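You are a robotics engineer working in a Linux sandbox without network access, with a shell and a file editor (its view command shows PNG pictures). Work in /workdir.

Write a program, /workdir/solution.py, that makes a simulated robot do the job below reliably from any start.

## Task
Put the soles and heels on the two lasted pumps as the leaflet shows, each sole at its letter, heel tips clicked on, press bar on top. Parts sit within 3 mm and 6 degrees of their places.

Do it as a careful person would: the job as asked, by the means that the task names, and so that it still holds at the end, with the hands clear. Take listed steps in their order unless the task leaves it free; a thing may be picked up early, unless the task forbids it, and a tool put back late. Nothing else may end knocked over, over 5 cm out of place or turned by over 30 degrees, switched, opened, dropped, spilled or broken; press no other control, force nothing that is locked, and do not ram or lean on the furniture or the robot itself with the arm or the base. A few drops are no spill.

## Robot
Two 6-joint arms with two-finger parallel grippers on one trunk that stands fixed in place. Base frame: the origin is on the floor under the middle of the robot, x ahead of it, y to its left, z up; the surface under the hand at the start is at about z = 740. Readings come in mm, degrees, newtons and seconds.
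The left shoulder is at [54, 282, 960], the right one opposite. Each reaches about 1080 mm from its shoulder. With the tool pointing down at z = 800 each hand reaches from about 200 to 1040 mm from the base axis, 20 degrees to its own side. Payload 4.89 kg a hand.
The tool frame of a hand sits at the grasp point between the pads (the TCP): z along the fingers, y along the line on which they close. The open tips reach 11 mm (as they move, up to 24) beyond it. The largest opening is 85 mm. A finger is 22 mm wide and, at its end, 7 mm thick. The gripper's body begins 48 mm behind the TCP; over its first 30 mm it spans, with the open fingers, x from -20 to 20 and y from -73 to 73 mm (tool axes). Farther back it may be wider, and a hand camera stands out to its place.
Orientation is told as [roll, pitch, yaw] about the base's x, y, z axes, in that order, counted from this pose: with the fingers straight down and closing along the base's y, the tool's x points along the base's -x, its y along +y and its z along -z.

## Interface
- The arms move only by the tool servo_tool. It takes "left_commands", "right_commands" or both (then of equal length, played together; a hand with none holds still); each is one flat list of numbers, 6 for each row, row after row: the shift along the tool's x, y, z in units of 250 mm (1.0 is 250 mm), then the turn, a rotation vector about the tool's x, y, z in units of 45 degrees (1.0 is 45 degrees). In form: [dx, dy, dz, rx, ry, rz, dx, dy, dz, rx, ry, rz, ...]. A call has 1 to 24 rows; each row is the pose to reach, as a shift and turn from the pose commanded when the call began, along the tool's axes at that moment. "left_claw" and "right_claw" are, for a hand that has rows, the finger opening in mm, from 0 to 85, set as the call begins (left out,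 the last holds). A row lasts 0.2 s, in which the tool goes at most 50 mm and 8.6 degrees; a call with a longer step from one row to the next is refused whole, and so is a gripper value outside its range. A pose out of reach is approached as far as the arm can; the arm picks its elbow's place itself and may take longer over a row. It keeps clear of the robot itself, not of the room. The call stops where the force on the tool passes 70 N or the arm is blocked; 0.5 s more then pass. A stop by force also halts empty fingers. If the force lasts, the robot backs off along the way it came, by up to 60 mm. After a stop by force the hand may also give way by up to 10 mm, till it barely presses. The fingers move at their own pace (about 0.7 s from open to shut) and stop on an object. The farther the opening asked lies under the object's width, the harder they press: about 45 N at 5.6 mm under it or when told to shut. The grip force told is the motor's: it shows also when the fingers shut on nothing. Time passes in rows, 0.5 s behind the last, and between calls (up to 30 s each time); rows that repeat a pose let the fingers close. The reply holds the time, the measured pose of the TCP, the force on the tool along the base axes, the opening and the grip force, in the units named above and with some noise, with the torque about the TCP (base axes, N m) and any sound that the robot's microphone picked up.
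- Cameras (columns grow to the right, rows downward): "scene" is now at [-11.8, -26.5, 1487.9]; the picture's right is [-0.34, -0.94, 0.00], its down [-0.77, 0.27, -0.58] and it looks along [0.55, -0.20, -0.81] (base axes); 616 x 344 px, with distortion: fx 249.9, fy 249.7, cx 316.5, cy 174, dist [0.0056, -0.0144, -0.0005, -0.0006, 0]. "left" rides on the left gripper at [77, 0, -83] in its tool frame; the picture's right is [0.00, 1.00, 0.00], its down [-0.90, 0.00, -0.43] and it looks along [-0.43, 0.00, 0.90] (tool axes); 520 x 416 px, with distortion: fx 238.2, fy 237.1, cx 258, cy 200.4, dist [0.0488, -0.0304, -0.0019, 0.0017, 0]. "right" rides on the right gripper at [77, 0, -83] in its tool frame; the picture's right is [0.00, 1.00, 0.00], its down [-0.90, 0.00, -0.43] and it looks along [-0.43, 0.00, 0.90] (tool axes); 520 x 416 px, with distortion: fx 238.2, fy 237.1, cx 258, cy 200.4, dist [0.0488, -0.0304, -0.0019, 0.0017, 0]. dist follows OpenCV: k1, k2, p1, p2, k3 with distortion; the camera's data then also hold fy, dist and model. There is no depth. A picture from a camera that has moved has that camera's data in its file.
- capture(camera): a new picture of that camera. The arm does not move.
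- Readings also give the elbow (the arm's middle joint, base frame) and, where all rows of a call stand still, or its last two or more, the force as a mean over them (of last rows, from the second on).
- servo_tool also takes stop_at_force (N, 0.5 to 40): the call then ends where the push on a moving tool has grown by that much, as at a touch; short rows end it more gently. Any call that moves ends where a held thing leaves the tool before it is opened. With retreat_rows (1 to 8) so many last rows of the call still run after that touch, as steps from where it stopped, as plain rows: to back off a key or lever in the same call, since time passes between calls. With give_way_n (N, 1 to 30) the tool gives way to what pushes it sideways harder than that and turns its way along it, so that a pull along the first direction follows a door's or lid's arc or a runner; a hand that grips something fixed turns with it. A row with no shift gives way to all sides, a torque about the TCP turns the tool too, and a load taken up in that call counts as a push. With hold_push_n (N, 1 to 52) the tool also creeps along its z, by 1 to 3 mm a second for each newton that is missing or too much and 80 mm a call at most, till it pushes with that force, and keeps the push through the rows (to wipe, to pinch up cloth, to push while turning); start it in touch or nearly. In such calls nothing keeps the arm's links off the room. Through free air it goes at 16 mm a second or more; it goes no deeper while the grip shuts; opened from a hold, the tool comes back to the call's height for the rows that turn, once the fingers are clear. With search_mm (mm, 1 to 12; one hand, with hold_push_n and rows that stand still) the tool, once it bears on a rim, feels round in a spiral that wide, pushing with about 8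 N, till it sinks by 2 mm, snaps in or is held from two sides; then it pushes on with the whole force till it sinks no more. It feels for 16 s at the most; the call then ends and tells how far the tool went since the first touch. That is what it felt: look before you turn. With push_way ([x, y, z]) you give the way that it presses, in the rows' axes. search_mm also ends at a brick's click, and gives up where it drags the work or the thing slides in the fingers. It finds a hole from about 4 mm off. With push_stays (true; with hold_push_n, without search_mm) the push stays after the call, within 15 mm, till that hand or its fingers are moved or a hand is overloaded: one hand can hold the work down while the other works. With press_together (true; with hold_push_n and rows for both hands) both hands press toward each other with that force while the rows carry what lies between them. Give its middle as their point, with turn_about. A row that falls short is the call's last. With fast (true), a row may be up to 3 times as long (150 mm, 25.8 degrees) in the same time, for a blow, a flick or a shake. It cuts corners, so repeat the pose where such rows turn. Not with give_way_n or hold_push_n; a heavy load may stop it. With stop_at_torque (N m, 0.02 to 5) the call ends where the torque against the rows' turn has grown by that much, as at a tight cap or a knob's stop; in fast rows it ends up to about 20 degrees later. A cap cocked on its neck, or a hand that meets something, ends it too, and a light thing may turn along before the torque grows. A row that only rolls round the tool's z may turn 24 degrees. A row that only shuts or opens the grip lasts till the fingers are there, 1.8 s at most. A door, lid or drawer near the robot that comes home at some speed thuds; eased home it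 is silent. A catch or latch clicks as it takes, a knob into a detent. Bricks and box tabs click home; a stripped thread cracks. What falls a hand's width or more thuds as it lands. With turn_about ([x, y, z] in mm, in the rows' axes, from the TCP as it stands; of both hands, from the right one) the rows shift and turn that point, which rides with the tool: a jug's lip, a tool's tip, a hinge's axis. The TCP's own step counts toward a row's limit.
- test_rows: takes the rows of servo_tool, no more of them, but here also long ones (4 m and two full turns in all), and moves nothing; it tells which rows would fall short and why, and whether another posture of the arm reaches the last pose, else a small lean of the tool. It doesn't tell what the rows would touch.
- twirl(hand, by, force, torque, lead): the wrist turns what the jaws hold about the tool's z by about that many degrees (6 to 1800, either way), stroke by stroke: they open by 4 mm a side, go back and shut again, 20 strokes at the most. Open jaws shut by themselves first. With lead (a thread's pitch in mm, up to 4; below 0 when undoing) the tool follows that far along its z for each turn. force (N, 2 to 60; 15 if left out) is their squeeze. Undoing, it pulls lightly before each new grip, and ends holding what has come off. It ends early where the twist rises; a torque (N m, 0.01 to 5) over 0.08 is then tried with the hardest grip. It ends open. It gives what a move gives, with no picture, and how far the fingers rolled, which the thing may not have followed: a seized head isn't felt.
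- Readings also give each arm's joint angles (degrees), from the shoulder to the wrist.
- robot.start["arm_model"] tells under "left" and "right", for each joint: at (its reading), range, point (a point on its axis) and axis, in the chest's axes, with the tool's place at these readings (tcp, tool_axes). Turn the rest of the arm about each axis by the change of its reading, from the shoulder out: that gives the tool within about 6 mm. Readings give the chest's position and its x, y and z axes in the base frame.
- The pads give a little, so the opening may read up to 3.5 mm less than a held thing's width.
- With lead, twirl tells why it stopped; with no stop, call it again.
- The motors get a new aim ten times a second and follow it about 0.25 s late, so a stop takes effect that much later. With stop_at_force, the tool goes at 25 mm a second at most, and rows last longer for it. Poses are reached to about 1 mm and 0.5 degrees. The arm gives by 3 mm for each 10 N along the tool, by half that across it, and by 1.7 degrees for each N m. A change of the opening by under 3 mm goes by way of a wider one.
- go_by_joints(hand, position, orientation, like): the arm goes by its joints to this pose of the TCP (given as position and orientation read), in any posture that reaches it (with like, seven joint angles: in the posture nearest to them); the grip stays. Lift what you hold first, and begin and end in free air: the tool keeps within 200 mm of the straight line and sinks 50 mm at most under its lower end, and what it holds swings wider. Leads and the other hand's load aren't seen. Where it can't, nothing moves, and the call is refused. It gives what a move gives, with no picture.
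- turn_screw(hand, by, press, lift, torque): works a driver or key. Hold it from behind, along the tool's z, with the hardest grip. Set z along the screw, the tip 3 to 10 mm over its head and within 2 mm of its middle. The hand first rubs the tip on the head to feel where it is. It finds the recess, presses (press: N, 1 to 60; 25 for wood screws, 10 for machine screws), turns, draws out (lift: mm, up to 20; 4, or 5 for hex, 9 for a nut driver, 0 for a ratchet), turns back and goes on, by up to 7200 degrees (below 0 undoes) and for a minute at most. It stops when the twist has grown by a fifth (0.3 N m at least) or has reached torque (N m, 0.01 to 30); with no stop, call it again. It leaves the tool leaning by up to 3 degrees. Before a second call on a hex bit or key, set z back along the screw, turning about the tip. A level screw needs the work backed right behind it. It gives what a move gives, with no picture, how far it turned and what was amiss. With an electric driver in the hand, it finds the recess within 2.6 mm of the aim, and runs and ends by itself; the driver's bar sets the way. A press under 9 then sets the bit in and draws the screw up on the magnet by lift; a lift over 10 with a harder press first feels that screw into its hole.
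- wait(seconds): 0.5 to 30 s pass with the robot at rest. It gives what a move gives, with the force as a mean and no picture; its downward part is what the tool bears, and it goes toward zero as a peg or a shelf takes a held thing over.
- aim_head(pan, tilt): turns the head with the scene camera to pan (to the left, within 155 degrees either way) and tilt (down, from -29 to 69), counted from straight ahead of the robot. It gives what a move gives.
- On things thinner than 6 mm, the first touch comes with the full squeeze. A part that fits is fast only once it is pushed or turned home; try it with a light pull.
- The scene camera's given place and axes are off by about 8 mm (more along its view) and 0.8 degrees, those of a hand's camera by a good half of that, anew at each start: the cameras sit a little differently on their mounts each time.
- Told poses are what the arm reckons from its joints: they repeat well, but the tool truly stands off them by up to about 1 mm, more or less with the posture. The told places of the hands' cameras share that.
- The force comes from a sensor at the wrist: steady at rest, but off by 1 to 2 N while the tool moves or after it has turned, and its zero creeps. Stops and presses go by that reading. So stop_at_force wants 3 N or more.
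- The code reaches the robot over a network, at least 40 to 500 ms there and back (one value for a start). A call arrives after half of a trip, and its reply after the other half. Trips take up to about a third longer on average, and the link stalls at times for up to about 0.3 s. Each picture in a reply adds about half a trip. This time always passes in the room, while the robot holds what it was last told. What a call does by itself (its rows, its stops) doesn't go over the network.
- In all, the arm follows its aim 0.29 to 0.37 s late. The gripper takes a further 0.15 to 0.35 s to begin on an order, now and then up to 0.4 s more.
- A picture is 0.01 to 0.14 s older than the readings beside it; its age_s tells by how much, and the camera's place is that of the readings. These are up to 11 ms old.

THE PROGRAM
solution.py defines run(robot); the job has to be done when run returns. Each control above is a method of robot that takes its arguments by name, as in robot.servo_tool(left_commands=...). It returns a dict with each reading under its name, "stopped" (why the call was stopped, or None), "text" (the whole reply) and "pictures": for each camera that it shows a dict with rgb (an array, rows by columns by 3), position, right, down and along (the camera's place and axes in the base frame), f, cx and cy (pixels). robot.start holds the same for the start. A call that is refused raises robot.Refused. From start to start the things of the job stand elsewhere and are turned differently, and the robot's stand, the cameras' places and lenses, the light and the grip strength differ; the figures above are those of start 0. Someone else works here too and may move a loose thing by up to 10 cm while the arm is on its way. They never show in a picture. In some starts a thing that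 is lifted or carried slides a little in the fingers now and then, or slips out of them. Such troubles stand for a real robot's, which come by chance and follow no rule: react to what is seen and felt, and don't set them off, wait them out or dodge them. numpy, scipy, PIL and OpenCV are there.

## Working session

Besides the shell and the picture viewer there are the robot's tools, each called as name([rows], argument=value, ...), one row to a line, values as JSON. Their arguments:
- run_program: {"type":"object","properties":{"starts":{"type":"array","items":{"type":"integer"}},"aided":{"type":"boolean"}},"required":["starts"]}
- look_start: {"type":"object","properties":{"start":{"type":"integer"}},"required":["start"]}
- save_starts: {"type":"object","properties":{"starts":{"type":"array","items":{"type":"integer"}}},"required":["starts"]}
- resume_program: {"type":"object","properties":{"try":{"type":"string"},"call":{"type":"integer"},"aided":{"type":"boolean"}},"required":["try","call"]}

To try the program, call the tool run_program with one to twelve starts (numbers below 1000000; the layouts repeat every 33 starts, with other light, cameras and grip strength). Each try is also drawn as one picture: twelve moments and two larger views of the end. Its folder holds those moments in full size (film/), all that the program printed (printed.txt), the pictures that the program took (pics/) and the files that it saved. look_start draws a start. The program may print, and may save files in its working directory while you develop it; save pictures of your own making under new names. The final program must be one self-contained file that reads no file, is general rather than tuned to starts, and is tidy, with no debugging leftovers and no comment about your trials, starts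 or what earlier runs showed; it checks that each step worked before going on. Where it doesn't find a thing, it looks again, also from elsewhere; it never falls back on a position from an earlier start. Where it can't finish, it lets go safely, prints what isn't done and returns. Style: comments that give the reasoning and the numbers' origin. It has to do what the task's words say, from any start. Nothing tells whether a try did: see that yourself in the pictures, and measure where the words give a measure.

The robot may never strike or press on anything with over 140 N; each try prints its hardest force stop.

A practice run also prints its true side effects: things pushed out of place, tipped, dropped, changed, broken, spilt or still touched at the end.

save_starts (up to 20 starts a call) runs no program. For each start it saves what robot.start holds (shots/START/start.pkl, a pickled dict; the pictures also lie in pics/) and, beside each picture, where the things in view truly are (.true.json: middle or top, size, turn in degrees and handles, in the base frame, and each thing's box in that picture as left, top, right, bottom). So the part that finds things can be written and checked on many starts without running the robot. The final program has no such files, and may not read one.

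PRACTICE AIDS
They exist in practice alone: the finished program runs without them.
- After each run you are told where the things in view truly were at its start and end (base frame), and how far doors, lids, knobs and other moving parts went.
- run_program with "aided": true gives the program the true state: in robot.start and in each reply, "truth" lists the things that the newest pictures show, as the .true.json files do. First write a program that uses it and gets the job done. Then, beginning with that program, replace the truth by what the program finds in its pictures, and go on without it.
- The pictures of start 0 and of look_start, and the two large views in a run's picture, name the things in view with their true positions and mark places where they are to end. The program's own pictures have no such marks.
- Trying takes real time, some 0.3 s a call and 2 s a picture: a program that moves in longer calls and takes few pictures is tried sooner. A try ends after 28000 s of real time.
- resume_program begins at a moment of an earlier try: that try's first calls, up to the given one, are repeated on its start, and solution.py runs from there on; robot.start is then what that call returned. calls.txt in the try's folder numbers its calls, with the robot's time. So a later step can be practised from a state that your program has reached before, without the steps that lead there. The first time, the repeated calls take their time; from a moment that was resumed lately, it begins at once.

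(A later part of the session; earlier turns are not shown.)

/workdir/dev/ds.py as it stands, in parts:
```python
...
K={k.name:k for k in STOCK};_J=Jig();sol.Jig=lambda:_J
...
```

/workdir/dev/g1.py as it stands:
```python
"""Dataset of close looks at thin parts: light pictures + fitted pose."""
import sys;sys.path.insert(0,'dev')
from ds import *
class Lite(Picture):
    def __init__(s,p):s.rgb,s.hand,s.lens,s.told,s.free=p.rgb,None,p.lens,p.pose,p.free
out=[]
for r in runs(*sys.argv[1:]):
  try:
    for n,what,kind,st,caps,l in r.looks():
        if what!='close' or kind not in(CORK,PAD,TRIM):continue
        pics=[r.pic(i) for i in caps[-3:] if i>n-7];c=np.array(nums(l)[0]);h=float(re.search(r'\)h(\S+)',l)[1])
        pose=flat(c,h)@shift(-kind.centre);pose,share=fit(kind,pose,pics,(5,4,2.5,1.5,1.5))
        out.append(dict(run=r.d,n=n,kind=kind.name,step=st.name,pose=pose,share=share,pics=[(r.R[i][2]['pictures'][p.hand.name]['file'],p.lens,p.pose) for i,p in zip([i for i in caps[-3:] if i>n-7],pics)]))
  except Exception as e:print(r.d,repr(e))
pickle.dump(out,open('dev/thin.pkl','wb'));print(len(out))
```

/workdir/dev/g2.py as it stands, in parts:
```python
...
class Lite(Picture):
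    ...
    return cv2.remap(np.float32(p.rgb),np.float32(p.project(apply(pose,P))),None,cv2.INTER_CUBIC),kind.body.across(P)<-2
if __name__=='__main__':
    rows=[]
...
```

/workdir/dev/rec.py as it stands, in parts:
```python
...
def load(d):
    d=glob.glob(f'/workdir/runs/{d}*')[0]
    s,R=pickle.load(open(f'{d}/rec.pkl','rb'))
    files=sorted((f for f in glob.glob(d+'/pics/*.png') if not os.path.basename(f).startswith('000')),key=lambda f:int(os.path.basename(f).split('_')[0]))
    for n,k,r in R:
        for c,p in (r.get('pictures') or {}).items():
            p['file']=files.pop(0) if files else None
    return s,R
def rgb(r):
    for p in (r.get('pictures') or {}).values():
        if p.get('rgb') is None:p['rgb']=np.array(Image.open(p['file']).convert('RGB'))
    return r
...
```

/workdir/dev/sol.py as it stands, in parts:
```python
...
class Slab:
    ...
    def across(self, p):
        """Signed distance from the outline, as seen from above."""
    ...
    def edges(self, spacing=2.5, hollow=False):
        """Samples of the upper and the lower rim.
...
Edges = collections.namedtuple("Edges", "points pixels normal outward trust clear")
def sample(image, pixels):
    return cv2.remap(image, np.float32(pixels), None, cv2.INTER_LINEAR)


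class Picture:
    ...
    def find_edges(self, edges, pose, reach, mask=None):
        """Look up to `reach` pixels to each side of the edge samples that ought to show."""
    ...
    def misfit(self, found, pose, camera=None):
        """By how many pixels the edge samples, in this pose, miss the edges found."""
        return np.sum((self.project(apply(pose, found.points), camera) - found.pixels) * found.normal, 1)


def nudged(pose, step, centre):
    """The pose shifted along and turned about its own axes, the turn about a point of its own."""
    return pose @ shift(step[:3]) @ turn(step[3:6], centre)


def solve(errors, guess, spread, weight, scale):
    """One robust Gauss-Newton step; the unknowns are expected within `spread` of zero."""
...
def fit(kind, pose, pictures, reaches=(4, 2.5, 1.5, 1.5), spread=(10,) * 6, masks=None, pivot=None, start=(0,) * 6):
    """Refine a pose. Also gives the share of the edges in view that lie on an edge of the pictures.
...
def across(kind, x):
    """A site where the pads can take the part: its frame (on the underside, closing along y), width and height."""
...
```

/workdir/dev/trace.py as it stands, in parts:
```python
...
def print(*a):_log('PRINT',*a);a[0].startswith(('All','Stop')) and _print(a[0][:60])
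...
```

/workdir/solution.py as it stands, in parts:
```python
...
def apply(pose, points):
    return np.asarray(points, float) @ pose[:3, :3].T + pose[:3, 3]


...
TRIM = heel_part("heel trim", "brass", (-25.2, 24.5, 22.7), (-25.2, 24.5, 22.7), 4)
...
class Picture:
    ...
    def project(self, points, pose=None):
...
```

run_program(starts=[300,303,314], aided=true)

```text
start 300: the program ran to its end; ended at 665 s after 321 calls; force stops 0; side effects: none; picture: runs/030_start300/film.png
truly, at the start (base frame, mm): steel shank middle [434.0, -73.0, 752.0], turned 80.0 degrees; cork filler middle [697.0, 59.0, 755.0], turned -88.0 degrees; left outsole middle [648.0, -19.0, 774.0], turned -88.0 degrees; grip pad middle [775.0, 61.0, 756.0], turned -88.0 degrees; heel block middle [353.0, 154.0, 748.0], turned -148.0 degrees; heel trim middle [602.0, 135.0, 756.0], turned -88.0 degrees; heel lift middle [766.0, 227.0, 746.0], turned -134.0 degrees; steel shank middle [670.0, -556.0, 761.0], turned 92.0 degrees; cork filler middle [702.0, -498.0, 755.0], turned -89.0 degrees; right outsole middle [650.0, -422.0, 774.0], turned -89.0 degrees; grip pad middle [780.0, -497.0, 756.0], turned -89.0 degrees; heel block middle [481.0, -587.0, 752.0], turned -15.0 degrees; heel trim middle [611.0, -577.0, 756.0], turned -89.0 degrees; heel lift middle [692.0, -662.0, 746.0], turned -22.0 degrees; press bar middle [403.0, -326.0, 758.0], turned -75.0 degrees; heel tip middle [770.0, 139.0, 758.0], turned -88.0 degrees
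truly, at the end (base frame, mm): steel shank middle [434.0, -73.0, 752.0], turned 80.0 degrees; cork filler middle [323.0, 253.0, 741.0], turned -102.0 degrees; left outsole middle [648.0, -19.0, 774.0], turned -88.0 degrees; grip pad middle [421.0, 220.0, 742.0], turned -170.0 degrees; heel block middle [353.0, 154.0, 748.0], turned -148.0 degrees; heel trim middle [399.0, 31.0, 742.0], turned 151.0 degrees; heel lift middle [766.0, 227.0, 746.0], turned -134.0 degrees; steel shank middle [460.0, -221.0, 752.0], turned 11.0 degrees; cork filler middle [702.0, -498.0, 755.0], turned -89.0 degrees; right outsole middle [650.0, -422.0, 774.0], turned -89.0 degrees; grip pad middle [340.0, -141.0, 742.0], turned 90.0 degrees; heel block middle [481.0, -587.0, 752.0], turned -15.0 degrees; heel trim middle [400.0, -520.0, 742.0], turned 90.0 degrees; heel lift middle [692.0, -662.0, 746.0], turned -22.0 degrees; press bar middle [403.0, -326.0, 758.0], turned -75.0 degrees; heel tip middle [770.0, 139.0, 758.0], turned -88.0 degrees
Stopped: experiment over. Not done: steel shank on pump L, s

start 303: the program ran to its end; ended at 653 s after 303 calls; force stops 0; side effects: none; picture: runs/030_start303/film.png
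truly, at the start (base frame, mm): steel shank middle [692.0, 169.0, 753.0], turned -124.0 degrees; cork filler middle [683.0, 13.0, 755.0], turned -90.0 degrees; left outsole middle [632.0, -64.0, 774.0], turned -90.0 degrees; grip pad middle [761.0, 13.0, 756.0], turned -90.0 degrees; heel block middle [473.0, 135.0, 753.0], turned 14.0 degrees; heel trim middle [590.0, 90.0, 756.0], turned -90.0 degrees; heel lift middle [560.0, 171.0, 746.0], turned -174.0 degrees; steel shank middle [497.0, -405.0, 754.0], turned 1.0 degrees; cork filler middle [693.0, -559.0, 755.0], turned -90.0 degrees; right outsole middle [642.0, -482.0, 774.0], turned -90.0 degrees; grip pad middle [771.0, -559.0, 756.0], turned -90.0 degrees; heel block middle [402.0, -429.0, 748.0], turned 33.0 degrees; heel trim middle [601.0, -637.0, 756.0], turned -90.0 degrees; heel lift middle [608.0, -702.0, 746.0], turned 87.0 degrees; press bar middle [410.0, -222.0, 758.0], turned 84.0 degrees; heel tip middle [758.0, 91.0, 758.0], turned -90.0 degrees
truly, at the end (base frame, mm): steel shank middle [692.0, 169.0, 753.0], turned -124.0 degrees; cork filler middle [394.0, -9.0, 741.0], turned -63.0 degrees; left outsole middle [632.0, -64.0, 774.0], turned -90.0 degrees; grip pad middle [377.0, 234.0, 742.0], turned -80.0 degrees; heel block middle [473.0, 135.0, 753.0], turned 14.0 degrees; heel trim middle [389.0, 145.0, 742.0], turned -37.0 degrees; heel lift middle [560.0, 171.0, 746.0], turned -174.0 degrees; steel shank middle [497.0, -405.0, 754.0], turned 1.0 degrees; cork filler middle [693.0, -559.0, 755.0], turned -90.0 degrees; right outsole middle [642.0, -482.0, 774.0], turned -90.0 degrees; grip pad middle [400.0, -521.0, 742.0], turned -70.0 degrees; heel block middle [402.0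, -429.0, 748.0], turned 33.0 degrees; heel trim middle [337.0, -66.0, 742.0], turned 10.0 degrees; heel lift middle [608.0, -702.0, 746.0], turned 87.0 degrees; press bar middle [410.0, -222.0, 758.0], turned 84.0 degrees; heel tip middle [758.0, 91.0, 758.0], turned -90.0 degrees
Stopped: experiment over. Not done: steel shank on pump L, s

start 314: the program ran to its end; ended at 648 s after 331 calls; force stops 0; side effects: none; picture: runs/030_start314/film.png
truly, at the start (base frame, mm): steel shank middle [424.0, 43.0, 752.0], turned -176.0 degrees; cork filler middle [777.0, 113.0, 755.0], turned -89.0 degrees; left outsole middle [728.0, 35.0, 774.0], turned -89.0 degrees; grip pad middle [855.0, 115.0, 756.0], turned -89.0 degrees; heel block middle [307.0, 86.0, 748.0], turned -16.0 degrees; heel trim middle [683.0, 189.0, 756.0], turned -89.0 degrees; heel lift middle [480.0, 192.0, 746.0], turned 78.0 degrees; steel shank middle [627.0, -591.0, 758.0], turned 147.0 degrees; cork filler middle [653.0, -543.0, 758.0], turned -90.0 degrees; right outsole middle [606.0, -460.0, 774.0], turned -93.0 degrees; grip pad middle [731.0, -543.0, 756.0], turned -93.0 degrees; heel trim middle [558.0, -613.0, 756.0], turned -93.0 degrees; heel lift middle [773.0, -448.0, 751.0], turned 84.0 degrees; press bar middle [385.0, -170.0, 758.0], turned 65.0 degrees; heel tip middle [851.0, 193.0, 758.0], turned -89.0 degrees; heel tip middle [725.0, -621.0, 758.0], turned -93.0 degrees
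truly, at the end (base frame, mm): steel shank middle [424.0, 43.0, 752.0], turned -176.0 degrees; cork filler middle [374.0, 29.0, 741.0], turned 56.0 degrees; left outsole middle [728.0, 35.0, 774.0], turned -89.0 degrees; grip pad middle [378.0, 257.0, 742.0], turned -81.0 degrees; heel block middle [307.0, 86.0, 748.0], turned -16.0 degrees; heel trim middle [363.0, 183.0, 742.0], turned 88.0 degrees; heel lift middle [480.0, 192.0, 746.0], turned 78.0 degrees; steel shank middle [627.0, -591.0, 758.0], turned 147.0 degrees; cork filler middle [653.0, -543.0, 758.0], turned -90.0 degrees; right outsole middle [606.0, -460.0, 774.0], turned -93.0 degrees; grip pad middle [460.0, -240.0, 742.0], turned 170.0 degrees; heel block middle [430.0, -626.0, 753.0], turned 15.0 degrees; heel trim middle [422.0, -347.0, 742.0], turned 169.0 degrees; heel lift middle [773.0, -448.0, 751.0], turned 84.0 degrees; press bar middle [385.0, -170.0, 758.0], turned 65.0 degrees; heel tip middle [851.0, 193.0, 758.0], turned -89.0 degrees
Stopped: experiment over. Not done: steel shank on pump L, s
```

```bash
cd /workdir && cp dev/clean_027.py solution.py; grep -h -E "PRINT|pick |spot" runs/030_start303/log.txt | cut -c1-150; grep -h -E "PRINT" runs/030_start300/log.txt runs/030_start314/log.txt| cut -c1-120
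cat > dev/g6.py <<'E'
import sys;sys.path.insert(0,'dev')
from g2 import *
import rec,glob
def sets(*runs):
  for f in sorted(sum((glob.glob(f'runs/{r}*/sets.pkl') for r in runs),[])):
    R=rec.load(f.split('/')[1])[1]
    for s in pickle.load(open(f,'rb')):
        s['run']=f.split('/')[1];s['pics']=[Lite(list(R[i][2]['pictures'].values())[0]['file'],l,p) for i,l,p in s['pics']];s['flipped']=s['truth'] and s['truth'][0]['tilt']>90
        yield s
if __name__=='__main__':
    rows=[]
    for s in sets('030'):
        if s['kind']=='heel trim' and s['pics'] and len(rows)<5:
            row=[]
            for p in s['pics']:
                c=p.project(apply(s['pose'],TRIM.centre));t=cv2.getRectSubPix(p.rgb[...,::-1].copy(),(170,170),tuple(map(float,c)));t=cv2.resize(t,(210,210),interpolation=cv2.INTER_CUBIC)
                cv2.putText(t,f"{s['run'][9:]} {s['n']} {'FLIP' if s['flipped'] else 'up'}",(1,12),0,.45,(0,255,0),1);row.append(t)
            rows.append(np.hstack(row))
    cv2.imwrite('dev/sheet_g6.png',np.vstack(rows))
E
OMP_NUM_THREADS=1 timeout 200 python3 dev/g6.py
```

```text
70 PRINT set heel trim 0.95(590 91 757)h0 t0 108 90 [0]
80  pick l c11.0 tip(2.5 -0.0 -5.1) z(-0.87 0.00 0.50) x(-0.5 -0.0 -0.9) w45/61 drop None out(0 0 8)
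87  spot (399.0 78.3 763.0)(-67.8 -39.1 -104.3) tilt 66
106 PRINT the heel trim is not where it was seen
110 PRINT set heel trim 0.77(601 -636 756)h0 t0 170 270 [0]
114  pick r c9.5 tip(15.1 -0.0 -4.0) z(0.77 0.00 0.64) x(-0.6 0.0 0.8) w45/61 drop None out(0 0 8)
121  spot (340.3 -78.3 764.8)(56.8 47.7 -87.5) tilt 66
144 PRINT set heel trim 0.95(343 -66 742)h-100 t1 108 180 [180]
154  pick l c12.5 tip(2.5 -0.0 -6.2) z(-0.87 0.00 0.50) x(-0.5 -0.0 -0.9) w45/61 drop None out(0 0 8)
161  spot (339.7 -78.1 763.2)(56.8 -47.7 87.5) tilt 66
184 PRINT set heel trim 0.94(337 -65 742)h100 t0 108 0 [0]
194 PRINT set grip pad 0.91(760 13 757)h0 t2 150 180 [0]
205  pick l c9.5 tip(0.0 7.1 -4.0) z(-0.00 0.77 0.64) x(-0.0 -0.6 0.8) w46/62 drop None out(0 0 8)
212  spot (380.0 222.3 758.1)(-0.0 -98.0 151.0) tilt 66
229 PRINT set grip pad 0.88(376 234 743)h-170 t3 108 90 [180]
235 PRINT set grip pad 0.84(771 -558 756)h0 t3 170 270 [0]
239  pick r c15.0 tip(-0.0 0.0 4.4) z(-0.00 0.00 1.00) x(-0.0 -1.0 0.0) w46/62 drop None out(0 0 8)
246  spot (400.0 -520.0 745.0)(177.3 31.3 0.0) tilt 180
262 PRINT set grip pad 0.86(400 -520 741)h21 t1 120 0 [0]
272 PRINT set cork filler 0.83(682 13 756)h0 t0 135 90 [0]
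276  pick r c10.7 tip(0.0 7.1 -4.0) z(-0.00 0.77 0.64) x(-0.0 -0.6 0.8) w46/62 drop None out(0 0 8)
283  spot (399.5 -18.7 758.1)(-15.6 88.5 -136.3) tilt 66
300 PRINT set cork filler 0.94(393 -9 742)h-153 t0 108 90 [180]
300 PRINT Stopped: experiment over. Not done: steel shank on pump L, steel shank on pump R, cork filler on pump L, cork filler on pump R, left outsole
68 PRINT set heel trim 0.94(603 135 756)h2 t0 108 90 [0]
102 PRINT set heel trim 0.96(409 10 742)h-41 t1 108 180 [180]
135 PRINT set heel trim 0.92(399 31 742)h-119 t1 120 0 [0]
139 PRINT set heel trim 0.71(612 -577 755)h1 t0 170 270 [0]
161 PRINT set heel trim 0.88(612 -577 756)h1 t1 170 270 [0]
195 PRINT set heel trim 0.96(400 -521 742)h-180 t0 120 180 [0]
206 PRINT set grip pad 0.94(775 62 756)h1 t1 150 180 [0]
241 PRINT set grip pad 0.90(421 220 743)h-80 t0 120 0 [0]
246 PRINT set grip pad 0.90(781 -497 755)h1 t1 170 270 [0]
274 PRINT set grip pad 0.95(340 -141 741)h180 t2 108 270 [0]
284 PRINT set cork filler 0.81(697 60 755)h2 t1 135 90 [0]
318 PRINT set cork filler 0.98(323 253 742)h167 t1 120 180 [180]
318 PRINT Stopped: experiment over. Not done: steel shank on pump L, steel shank on pump R, cork filler on pump L, cork 
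69 PRINT set heel trim 0.89(683 189 756)h1 t1 135 270 [0]
103 PRINT set heel trim 0.98(345 153 742)h-102 t1 120 0 [180]
137 PRINT set heel trim 0.97(363 182 742)h178 t0 108 270 [0]
141 PRINT set heel trim 0.91(557 -613 756)h-3 t1 170 270 [0]
174 PRINT set heel trim 0.96(439 -340 742)h80 t1 150 270 [0]
207 PRINT set heel trim 0.96(422 -347 743)h79 t0 120 270 [180]
212 PRINT set grip pad 0.94(855 114 757)h1 t3 170 270 [0]
243 PRINT set grip pad 0.96(379 257 742)h-171 t1 120 180 [180]
254 PRINT set grip pad 0.93(731 -543 757)h-3 t0 150 90 [0]
283 PRINT set grip pad 0.96(460 -240 742)h-101 t1 170 0 [0]
293 PRINT set cork filler 0.92(777 113 756)h1 t1 150 180 [0]
328 PRINT set cork filler 0.94(374 29 742)h-34 t0 108 0 [180]
328 PRINT Stopped: experiment over. Not done: steel shank on pump L, steel shank on pump R, cork filler on pump L, cork 
```

View /workdir/dev/sheet_g6.png

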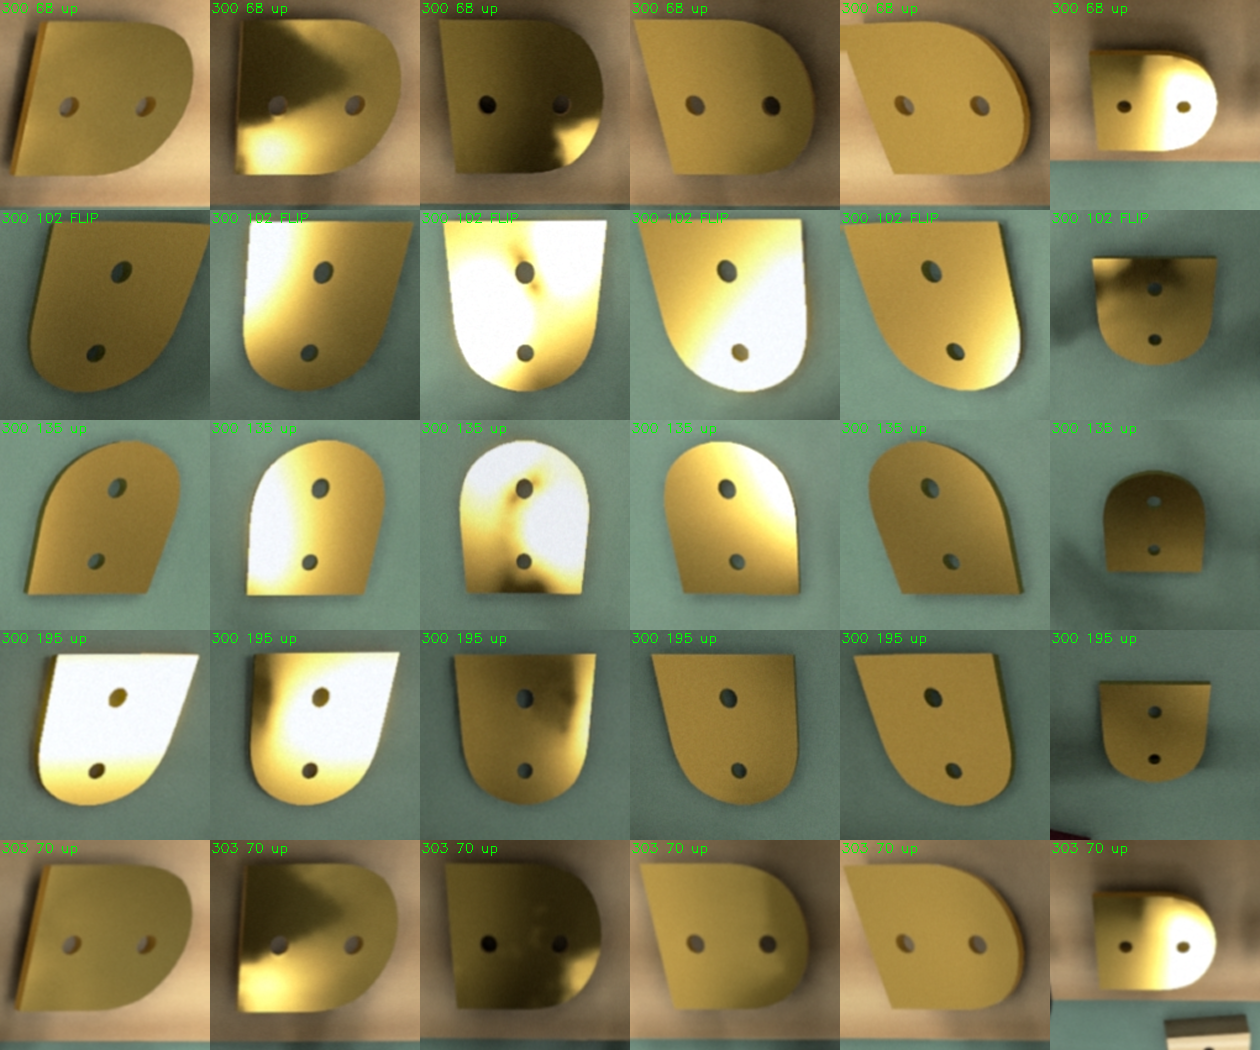

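```bash
cd /workdir && cat > dev/g7.py <<'E'
import sys;sys.path.insert(0,'dev')
from g6 import *
def est(pose,pics,mode,detail=False):
    step=np.zeros(9);E=TRIM.edges if 'h' in mode else TRIM.edges[:2*len(TRIM.rim)]
    for reach in(4,2.5,1.5,1.5):
        found=[]
        for p in pics:
            e=p.find_edges(E,nudged(pose,step,TRIM.centre),reach);keep=e.trust>=1
            if 'u' in mode:keep&=e.points[:,2]>2
            if 'g' in mode:keep&=sample(cv2.dilate(p.rgb[...,0],np.ones((5,5))),e.pixels[None])[0]<245
            found.append(Edges(*(a[keep] for a in e)))
        J=Edges(*map(np.concatenate,zip(*found)))
        def errors(x):
            moved=nudged(pose,x,TRIM.centre);out=[]
            for p,e in zip(pics,found):
                q=e.points.copy();outer=TRIM.body.across(q)>-2;q[outer,:2]*=1+np.where(q[outer,2:]>2,x[7],x[8])/23.5
                out.append(p.misfit(e._replace(points=q),moved))
            return x[6]*J.outward+np.concatenate(out)
        step,err=solve(errors,step,np.r_[(10,)*6,0.7 if 'n' not in mode else .001,3,3],J.trust*J.clear,reach/2.5)
    return '%5.2f %5.2f %5.2f'%(step[7],step[8],step[6])+(' z%.1f'%nudged(pose,step,TRIM.centre)[2,3] if detail else '')
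if __name__=='__main__':
  modes=('hg','g','hug','ugn');print(' '*22,*[f'{m:^19}' for m in modes])
  for s in sets(*sys.argv[1:]):
    if s['kind']=='heel trim' and s['pics']:
        print(s['run'][9:],'%3d'%s['n'],'FLIP' if s['flipped'] else 'up  ',s['H'],'%3d'%s['a'],' | '.join(est(s['pose'],s['pics'],m,m=='ugn') for m in modes))
E
OMP_NUM_THREADS=1 timeout 500 python3 dev/g7.py 030; grep -h -E "PRINT|pick |spot" runs/030_start300/log.txt runs/030_start314/log.txt | grep -A2 "pick" | cut -c1-125 | grep -v "^--" | paste - - - | cut -c1-260
```

```text
                               hg                   g                  hug                 ugn        
300  68 up   108  90 -0.01  0.15 -0.17 | -0.16 -0.05  0.22 | -0.01  0.00 -0.18 | -0.09  0.00  0.00 z753.0
300 102 FLIP 108 180  0.16  0.35  0.14 |  0.13  0.39  0.26 |  0.16  0.00  0.12 |  0.25  0.00  0.00 z739.3
300 135 up   120   0 -0.14  0.18 -0.15 | -0.15  0.17 -0.12 | -0.14  0.00 -0.12 | -0.18  0.00 -0.00 z739.3
300 195 up   120 180 -0.15 -0.03  0.19 | -0.14 -0.03  0.19 | -0.13  0.00  0.11 | -0.11  0.00  0.00 z739.2
303  70 up   108  90 -0.30 -0.13  0.22 | -0.36 -0.22  0.35 | -0.30  0.00  0.21 | -0.25  0.00  0.00 z755.2
303 144 FLIP 108 180  0.19 -0.43  0.13 |  0.15 -0.79  0.26 |  0.19  0.00  0.14 |  0.26  0.00  0.00 z740.8
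303 184 up   108   0 -0.21  0.16 -0.06 | -0.32  0.02  0.21 | -0.21  0.00 -0.06 | -0.23  0.00  0.00 z740.9
314  69 up   135 270 -0.04  0.00 -0.13 | -0.13  0.00  0.07 | -0.04  0.00 -0.13 | -0.10  0.00  0.00 z754.2
314 103 FLIP 120   0  0.25  0.02 -0.20 |  0.05 -0.10  0.21 |  0.25  0.00 -0.20 |  0.14  0.00  0.00 z740.3
314 137 up   108 270 -0.07  0.42 -0.14 | -0.11  0.32 -0.06 | -0.09  0.00 -0.10 | -0.12  0.00 -0.00 z740.5
314 174 up   150 270 -0.09  0.00 -0.10 | -0.19  0.00  0.10 | -0.09  0.00 -0.10 | -0.14  0.00  0.00 z740.5
314 207 FLIP 120 270  0.28 -0.20 -0.09 |  0.26 -0.23 -0.03 |  0.28  0.00 -0.09 |  0.24  0.00 -0.00 z740.3
72  pick r c9.5 tip(15.1 -0.0 -4.0) z(0.77 0.00 0.64) x(-0.6 0.0 0.8) w45/61 drop None out(0 0 8)	79  spot (418.7 1.1 764.8)(23.0 63.2 -35.4) tilt 66	102 PRINT set heel trim 0.96(409 10 742)h-41 t1 108 180 [180]
106  pick r c15.0 tip(-0.3 5.5 -6.2) z(-0.00 0.87 0.50) x(0.0 0.5 -0.9) w50/66 drop None out(0 0 8)	113  spot (418.2 20.6 770.9)(-39.1 67.8 -104.3) tilt 66	135 PRINT set heel trim 0.92(399 31 742)h-119 t1 120 0 [0]
143  pick r c1.6 tip(92.3 0.0 24.0) z(0.06 0.00 -1.00) x(-1.0 0.0 -0.1) w14/30 drop None out(0 0 8)	150  spot (469.3 -272.7 753.5)(-17.9 15.0 98.8) tilt 20	161 PRINT set heel trim 0.88(612 -577 756)h1 t1 170 270 [0]
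165  pick r c16.4 tip(8.0 0.0 6.8) z(0.00 0.10 0.99) x(-1.0 0.0 0.0) w45/61 drop None out(0 0 8)	172  spot (399.6 -520.0 748.9)(0.0 180.0 0.0) tilt 180	195 PRINT set heel trim 0.96(400 -521 742)h-180 t0 120 180 [0]
216  pick r c15.0 tip(-0.0 0.0 4.4) z(-0.00 0.00 1.00) x(-0.0 -1.0 0.0) w46/62 drop None out(0 0 8)	224  spot (420.0 220.0 745.0)(137.9 -115.7 -0.0) tilt 180	241 PRINT set grip pad 0.90(421 220 743)h-80 t0 120 0 [0]
250  pick r c15.0 tip(-0.0 0.0 4.4) z(-0.00 0.00 1.00) x(-0.0 -1.0 0.0) w46/62 drop None out(0 0 8)	257  spot (340.0 -140.0 745.0)(0.0 180.0 0.0) tilt 180	274 PRINT set grip pad 0.95(340 -141 741)h180 t2 108 270 [0]
294  pick l c9.6 tip(0.0 7.1 -4.0) z(-0.00 0.77 0.64) x(-0.0 -0.6 0.8) w46/62 drop None out(0 0 8)	301  spot (320.5 241.3 758.1)(-15.6 -88.5 136.3) tilt 66	318 PRINT set cork filler 0.98(323 253 742)h167 t1 120 180 [180]
73  pick r c9.6 tip(15.1 -0.0 -4.0) z(0.77 0.00 0.64) x(-0.6 0.0 0.8) w45/61 drop None out(0 0 8)	80  spot (340.3 141.7 764.8)(56.8 47.7 -87.5) tilt 66	103 PRINT set heel trim 0.98(345 153 742)h-102 t1 120 0 [180]
107  pick r c13.7 tip(-0.3 5.5 -5.1) z(-0.00 0.87 0.50) x(0.0 0.5 -0.9) w50/60 drop None out(0 0 8)	114  spot (359.6 161.8 770.5)(-0.0 -98.0 151.0) tilt 66	137 PRINT set heel trim 0.97(363 182 742)h178 t0 108 270 [0]
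145  pick r c18.0 tip(16.3 -0.3 3.0) z(0.34 0.10 0.93) x(-0.9 0.0 0.3) w45/61 drop None out(0 0 8)	152  spot (440.1 -339.7 749.1)(137.9 115.7 0.0) tilt 180	174 PRINT set heel trim 0.96(439 -340 742)h80 t1 150 270 [0]
178  pick r c10.3 tip(2.5 -0.0 -5.1) z(-0.87 0.00 0.50) x(-0.5 -0.0 -0.9) w45/61 drop None out(0 0 8)	185  spot (420.3 -358.1 763.0)(45.7 -54.5 70.4) tilt 66	207 PRINT set heel trim 0.96(422 -347 743)h79 t0 120 270 [180]
218  pick l c9.5 tip(0.0 7.1 -4.0) z(-0.00 0.77 0.64) x(-0.0 -0.6 0.8) w46/62 drop None out(0 0 8)	225  spot (380.0 242.3 758.1)(-0.0 -98.0 151.0) tilt 66	243 PRINT set grip pad 0.96(379 257 742)h-171 t1 120 180 [180]
258  pick r c15.1 tip(-0.0 0.0 4.4) z(-0.00 0.00 1.00) x(-0.0 -1.0 0.0) w46/62 drop None out(0 0 8)	265  spot (460.0 -240.0 745.0)(115.7 -137.9 -0.0) tilt 180	283 PRINT set grip pad 0.96(460 -240 742)h-101 t1 170 0 [0]
305  pick l c9.7 tip(0.0 7.1 -4.0) z(-0.00 0.77 0.64) x(-0.0 -0.6 0.8) w46/62 drop None out(0 0 8)	312  spot (379.1 39.0 758.1)(-63.2 23.0 -35.4) tilt 66	328 PRINT set cork filler 0.94(374 29 742)h-34 t0 108 0 [180]
```

```bash
cd /workdir
OMP_NUM_THREADS=1 timeout 400 python3 dev/g1.py 022 023 025 026 030
cat > dev/g8.py <<'E'
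import sys;sys.path.insert(0,'dev')
from g6 import *
def grain(kind,pose,picture,S,M=3,C=.06):
    x,y=np.meshgrid(*[np.arange(-kind.radius,kind.radius,0.5)]*2);points=np.stack([x,y,kind.body.top(x)],-1)
    pixels=picture.project(apply(pose,points));inside=np.float32((kind.body.across(points)<-M))
    light=np.log(sample(picture.opponent[...,0].copy(),pixels)+2)*inside
    f,c=(cv2.GaussianBlur(light,(0,0),s)/(cv2.GaussianBlur(inside,(0,0),s)+1e-6) for s in S)
    g=(f-c)*inside
    return np.tanh(g/(2*np.median(np.abs(g[inside>0]))))
def alike(a,b):return float(cv2.matchTemplate(a,b[2:-2,2:-2],cv2.TM_CCORR_NORMED).max())
SS=[s for s in sets('030') if s['kind']!='heel trim' and s['pics']]
P=[(d,[Lite(*p) for p in d['pics']]) for d in D if d['kind']=='grip pad' and abs(d['pose'][2,3]-754)<3.5 or d['kind']=='cork filler' and d['run'][:3]=='030']
for d,pics in P:
    for p in pics:p.rgb=None;p.opponent=p.opponent[...,:1].copy()
for S in((1.4,7),(2,7),(2,10),(1.4,5)):
    print(S);ref={};mut={'L':[],'R':[]};allL=[]
    for d,pics in P:
        if abs(d['pose'][2,3]-754)>3.5:continue
        g=[grain(K[d['kind']],d['pose'],p,S) for p in pics];side='L' if d['pose'][1,3]>-300 else 'R'
        if d['kind']=='grip pad':mut[side].append(alike(g[0],sum(g[1:])))
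        if side=='L':ref[d['run'],d['kind']]=sum(g);d['kind']=='grip pad' and allL.append(sum(g))
    for k in mut:print('  mutual',k,np.percentile(mut[k],[0,10,50,90,100]).round(2))
    for s in SS:
        if s['pose'][2,3]>750:continue
        g=[grain(K[s['kind']],fit(K[s['kind']],s['pose'],s['pics'])[0],p,S) for p in s['pics']]
        print('   ',s['run'][9:],s['n'],s['kind'],'y%.0f'%s['pose'][1,3],'FLIP' if s['flipped'] else 'up','direct %.2f mutual %.2f'%(alike(ref[s['run'],s['kind']],sum(g)),alike(sum(g[::2]),sum(g[1::2]))),np.percentile([alike(r,sum(g)) for r in allL],[0,50,100]).round(2) if s['kind']=='grip pad' else '')
E
OMP_NUM_THREADS=1 timeout 170 python3 dev/g8.py
```

```text
030_start300 UnboundLocalError("cannot access local variable 'st' where it is not associated with a value")
030_start303 UnboundLocalError("cannot access local variable 'st' where it is not associated with a value")
030_start314 UnboundLocalError("cannot access local variable 'st' where it is not associated with a value")
328
(1.4, 7)
  mutual L [0.17 0.31 0.48 0.69 0.8 ]
  mutual R [-0.02  0.01  0.08  0.17  0.46]Traceback (most recent call last):
  File "/workdir/dev/g8.py", line 26, in <module>
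    print('   ',s['run'][9:],s['n'],s['kind'],'y%.0f'%s['pose'][1,3],'FLIP' if s['flipped'] else 'up','direct %.2f mutual %.2f'%(alike(ref[s['run'],s['kind']],sum(g)),alike(sum(g[::2]),sum(g[1::2]))),np.percentile([alike(r,sum(g)) for r in allL],[0,50,100]).round(2) if s['kind']=='grip pad' else '')
                                                                                                                                       ~~~^^^^^^^^^^^^^^^^^^^^
KeyError: ('030_start300', 'grip pad')
```

```bash
cd /workdir; ls; cmp solution.py dev/clean_027.py && echo same; wc -l src/*; cat build.sh
```

```text
build.sh
dev
pics
runs
shots
solution.py
src
start0
same
    89 src/a_base.py
    94 src/b_shapes.py
   248 src/c_work.py
   311 src/d_vision.py
   180 src/e_scan.py
   131 src/f_arm.py
   172 src/g_world.py
   121 src/h_look.py
   279 src/i_grip.py
   158 src/j_handle.py
   246 src/k_job.py
  2029 total
#!/bin/bash
# usage: build.sh [extra files]  -> solution.py
cd /workdir
cat src/*.py "$@" > solution.py
cat src/*.py > dev/sol.py
```

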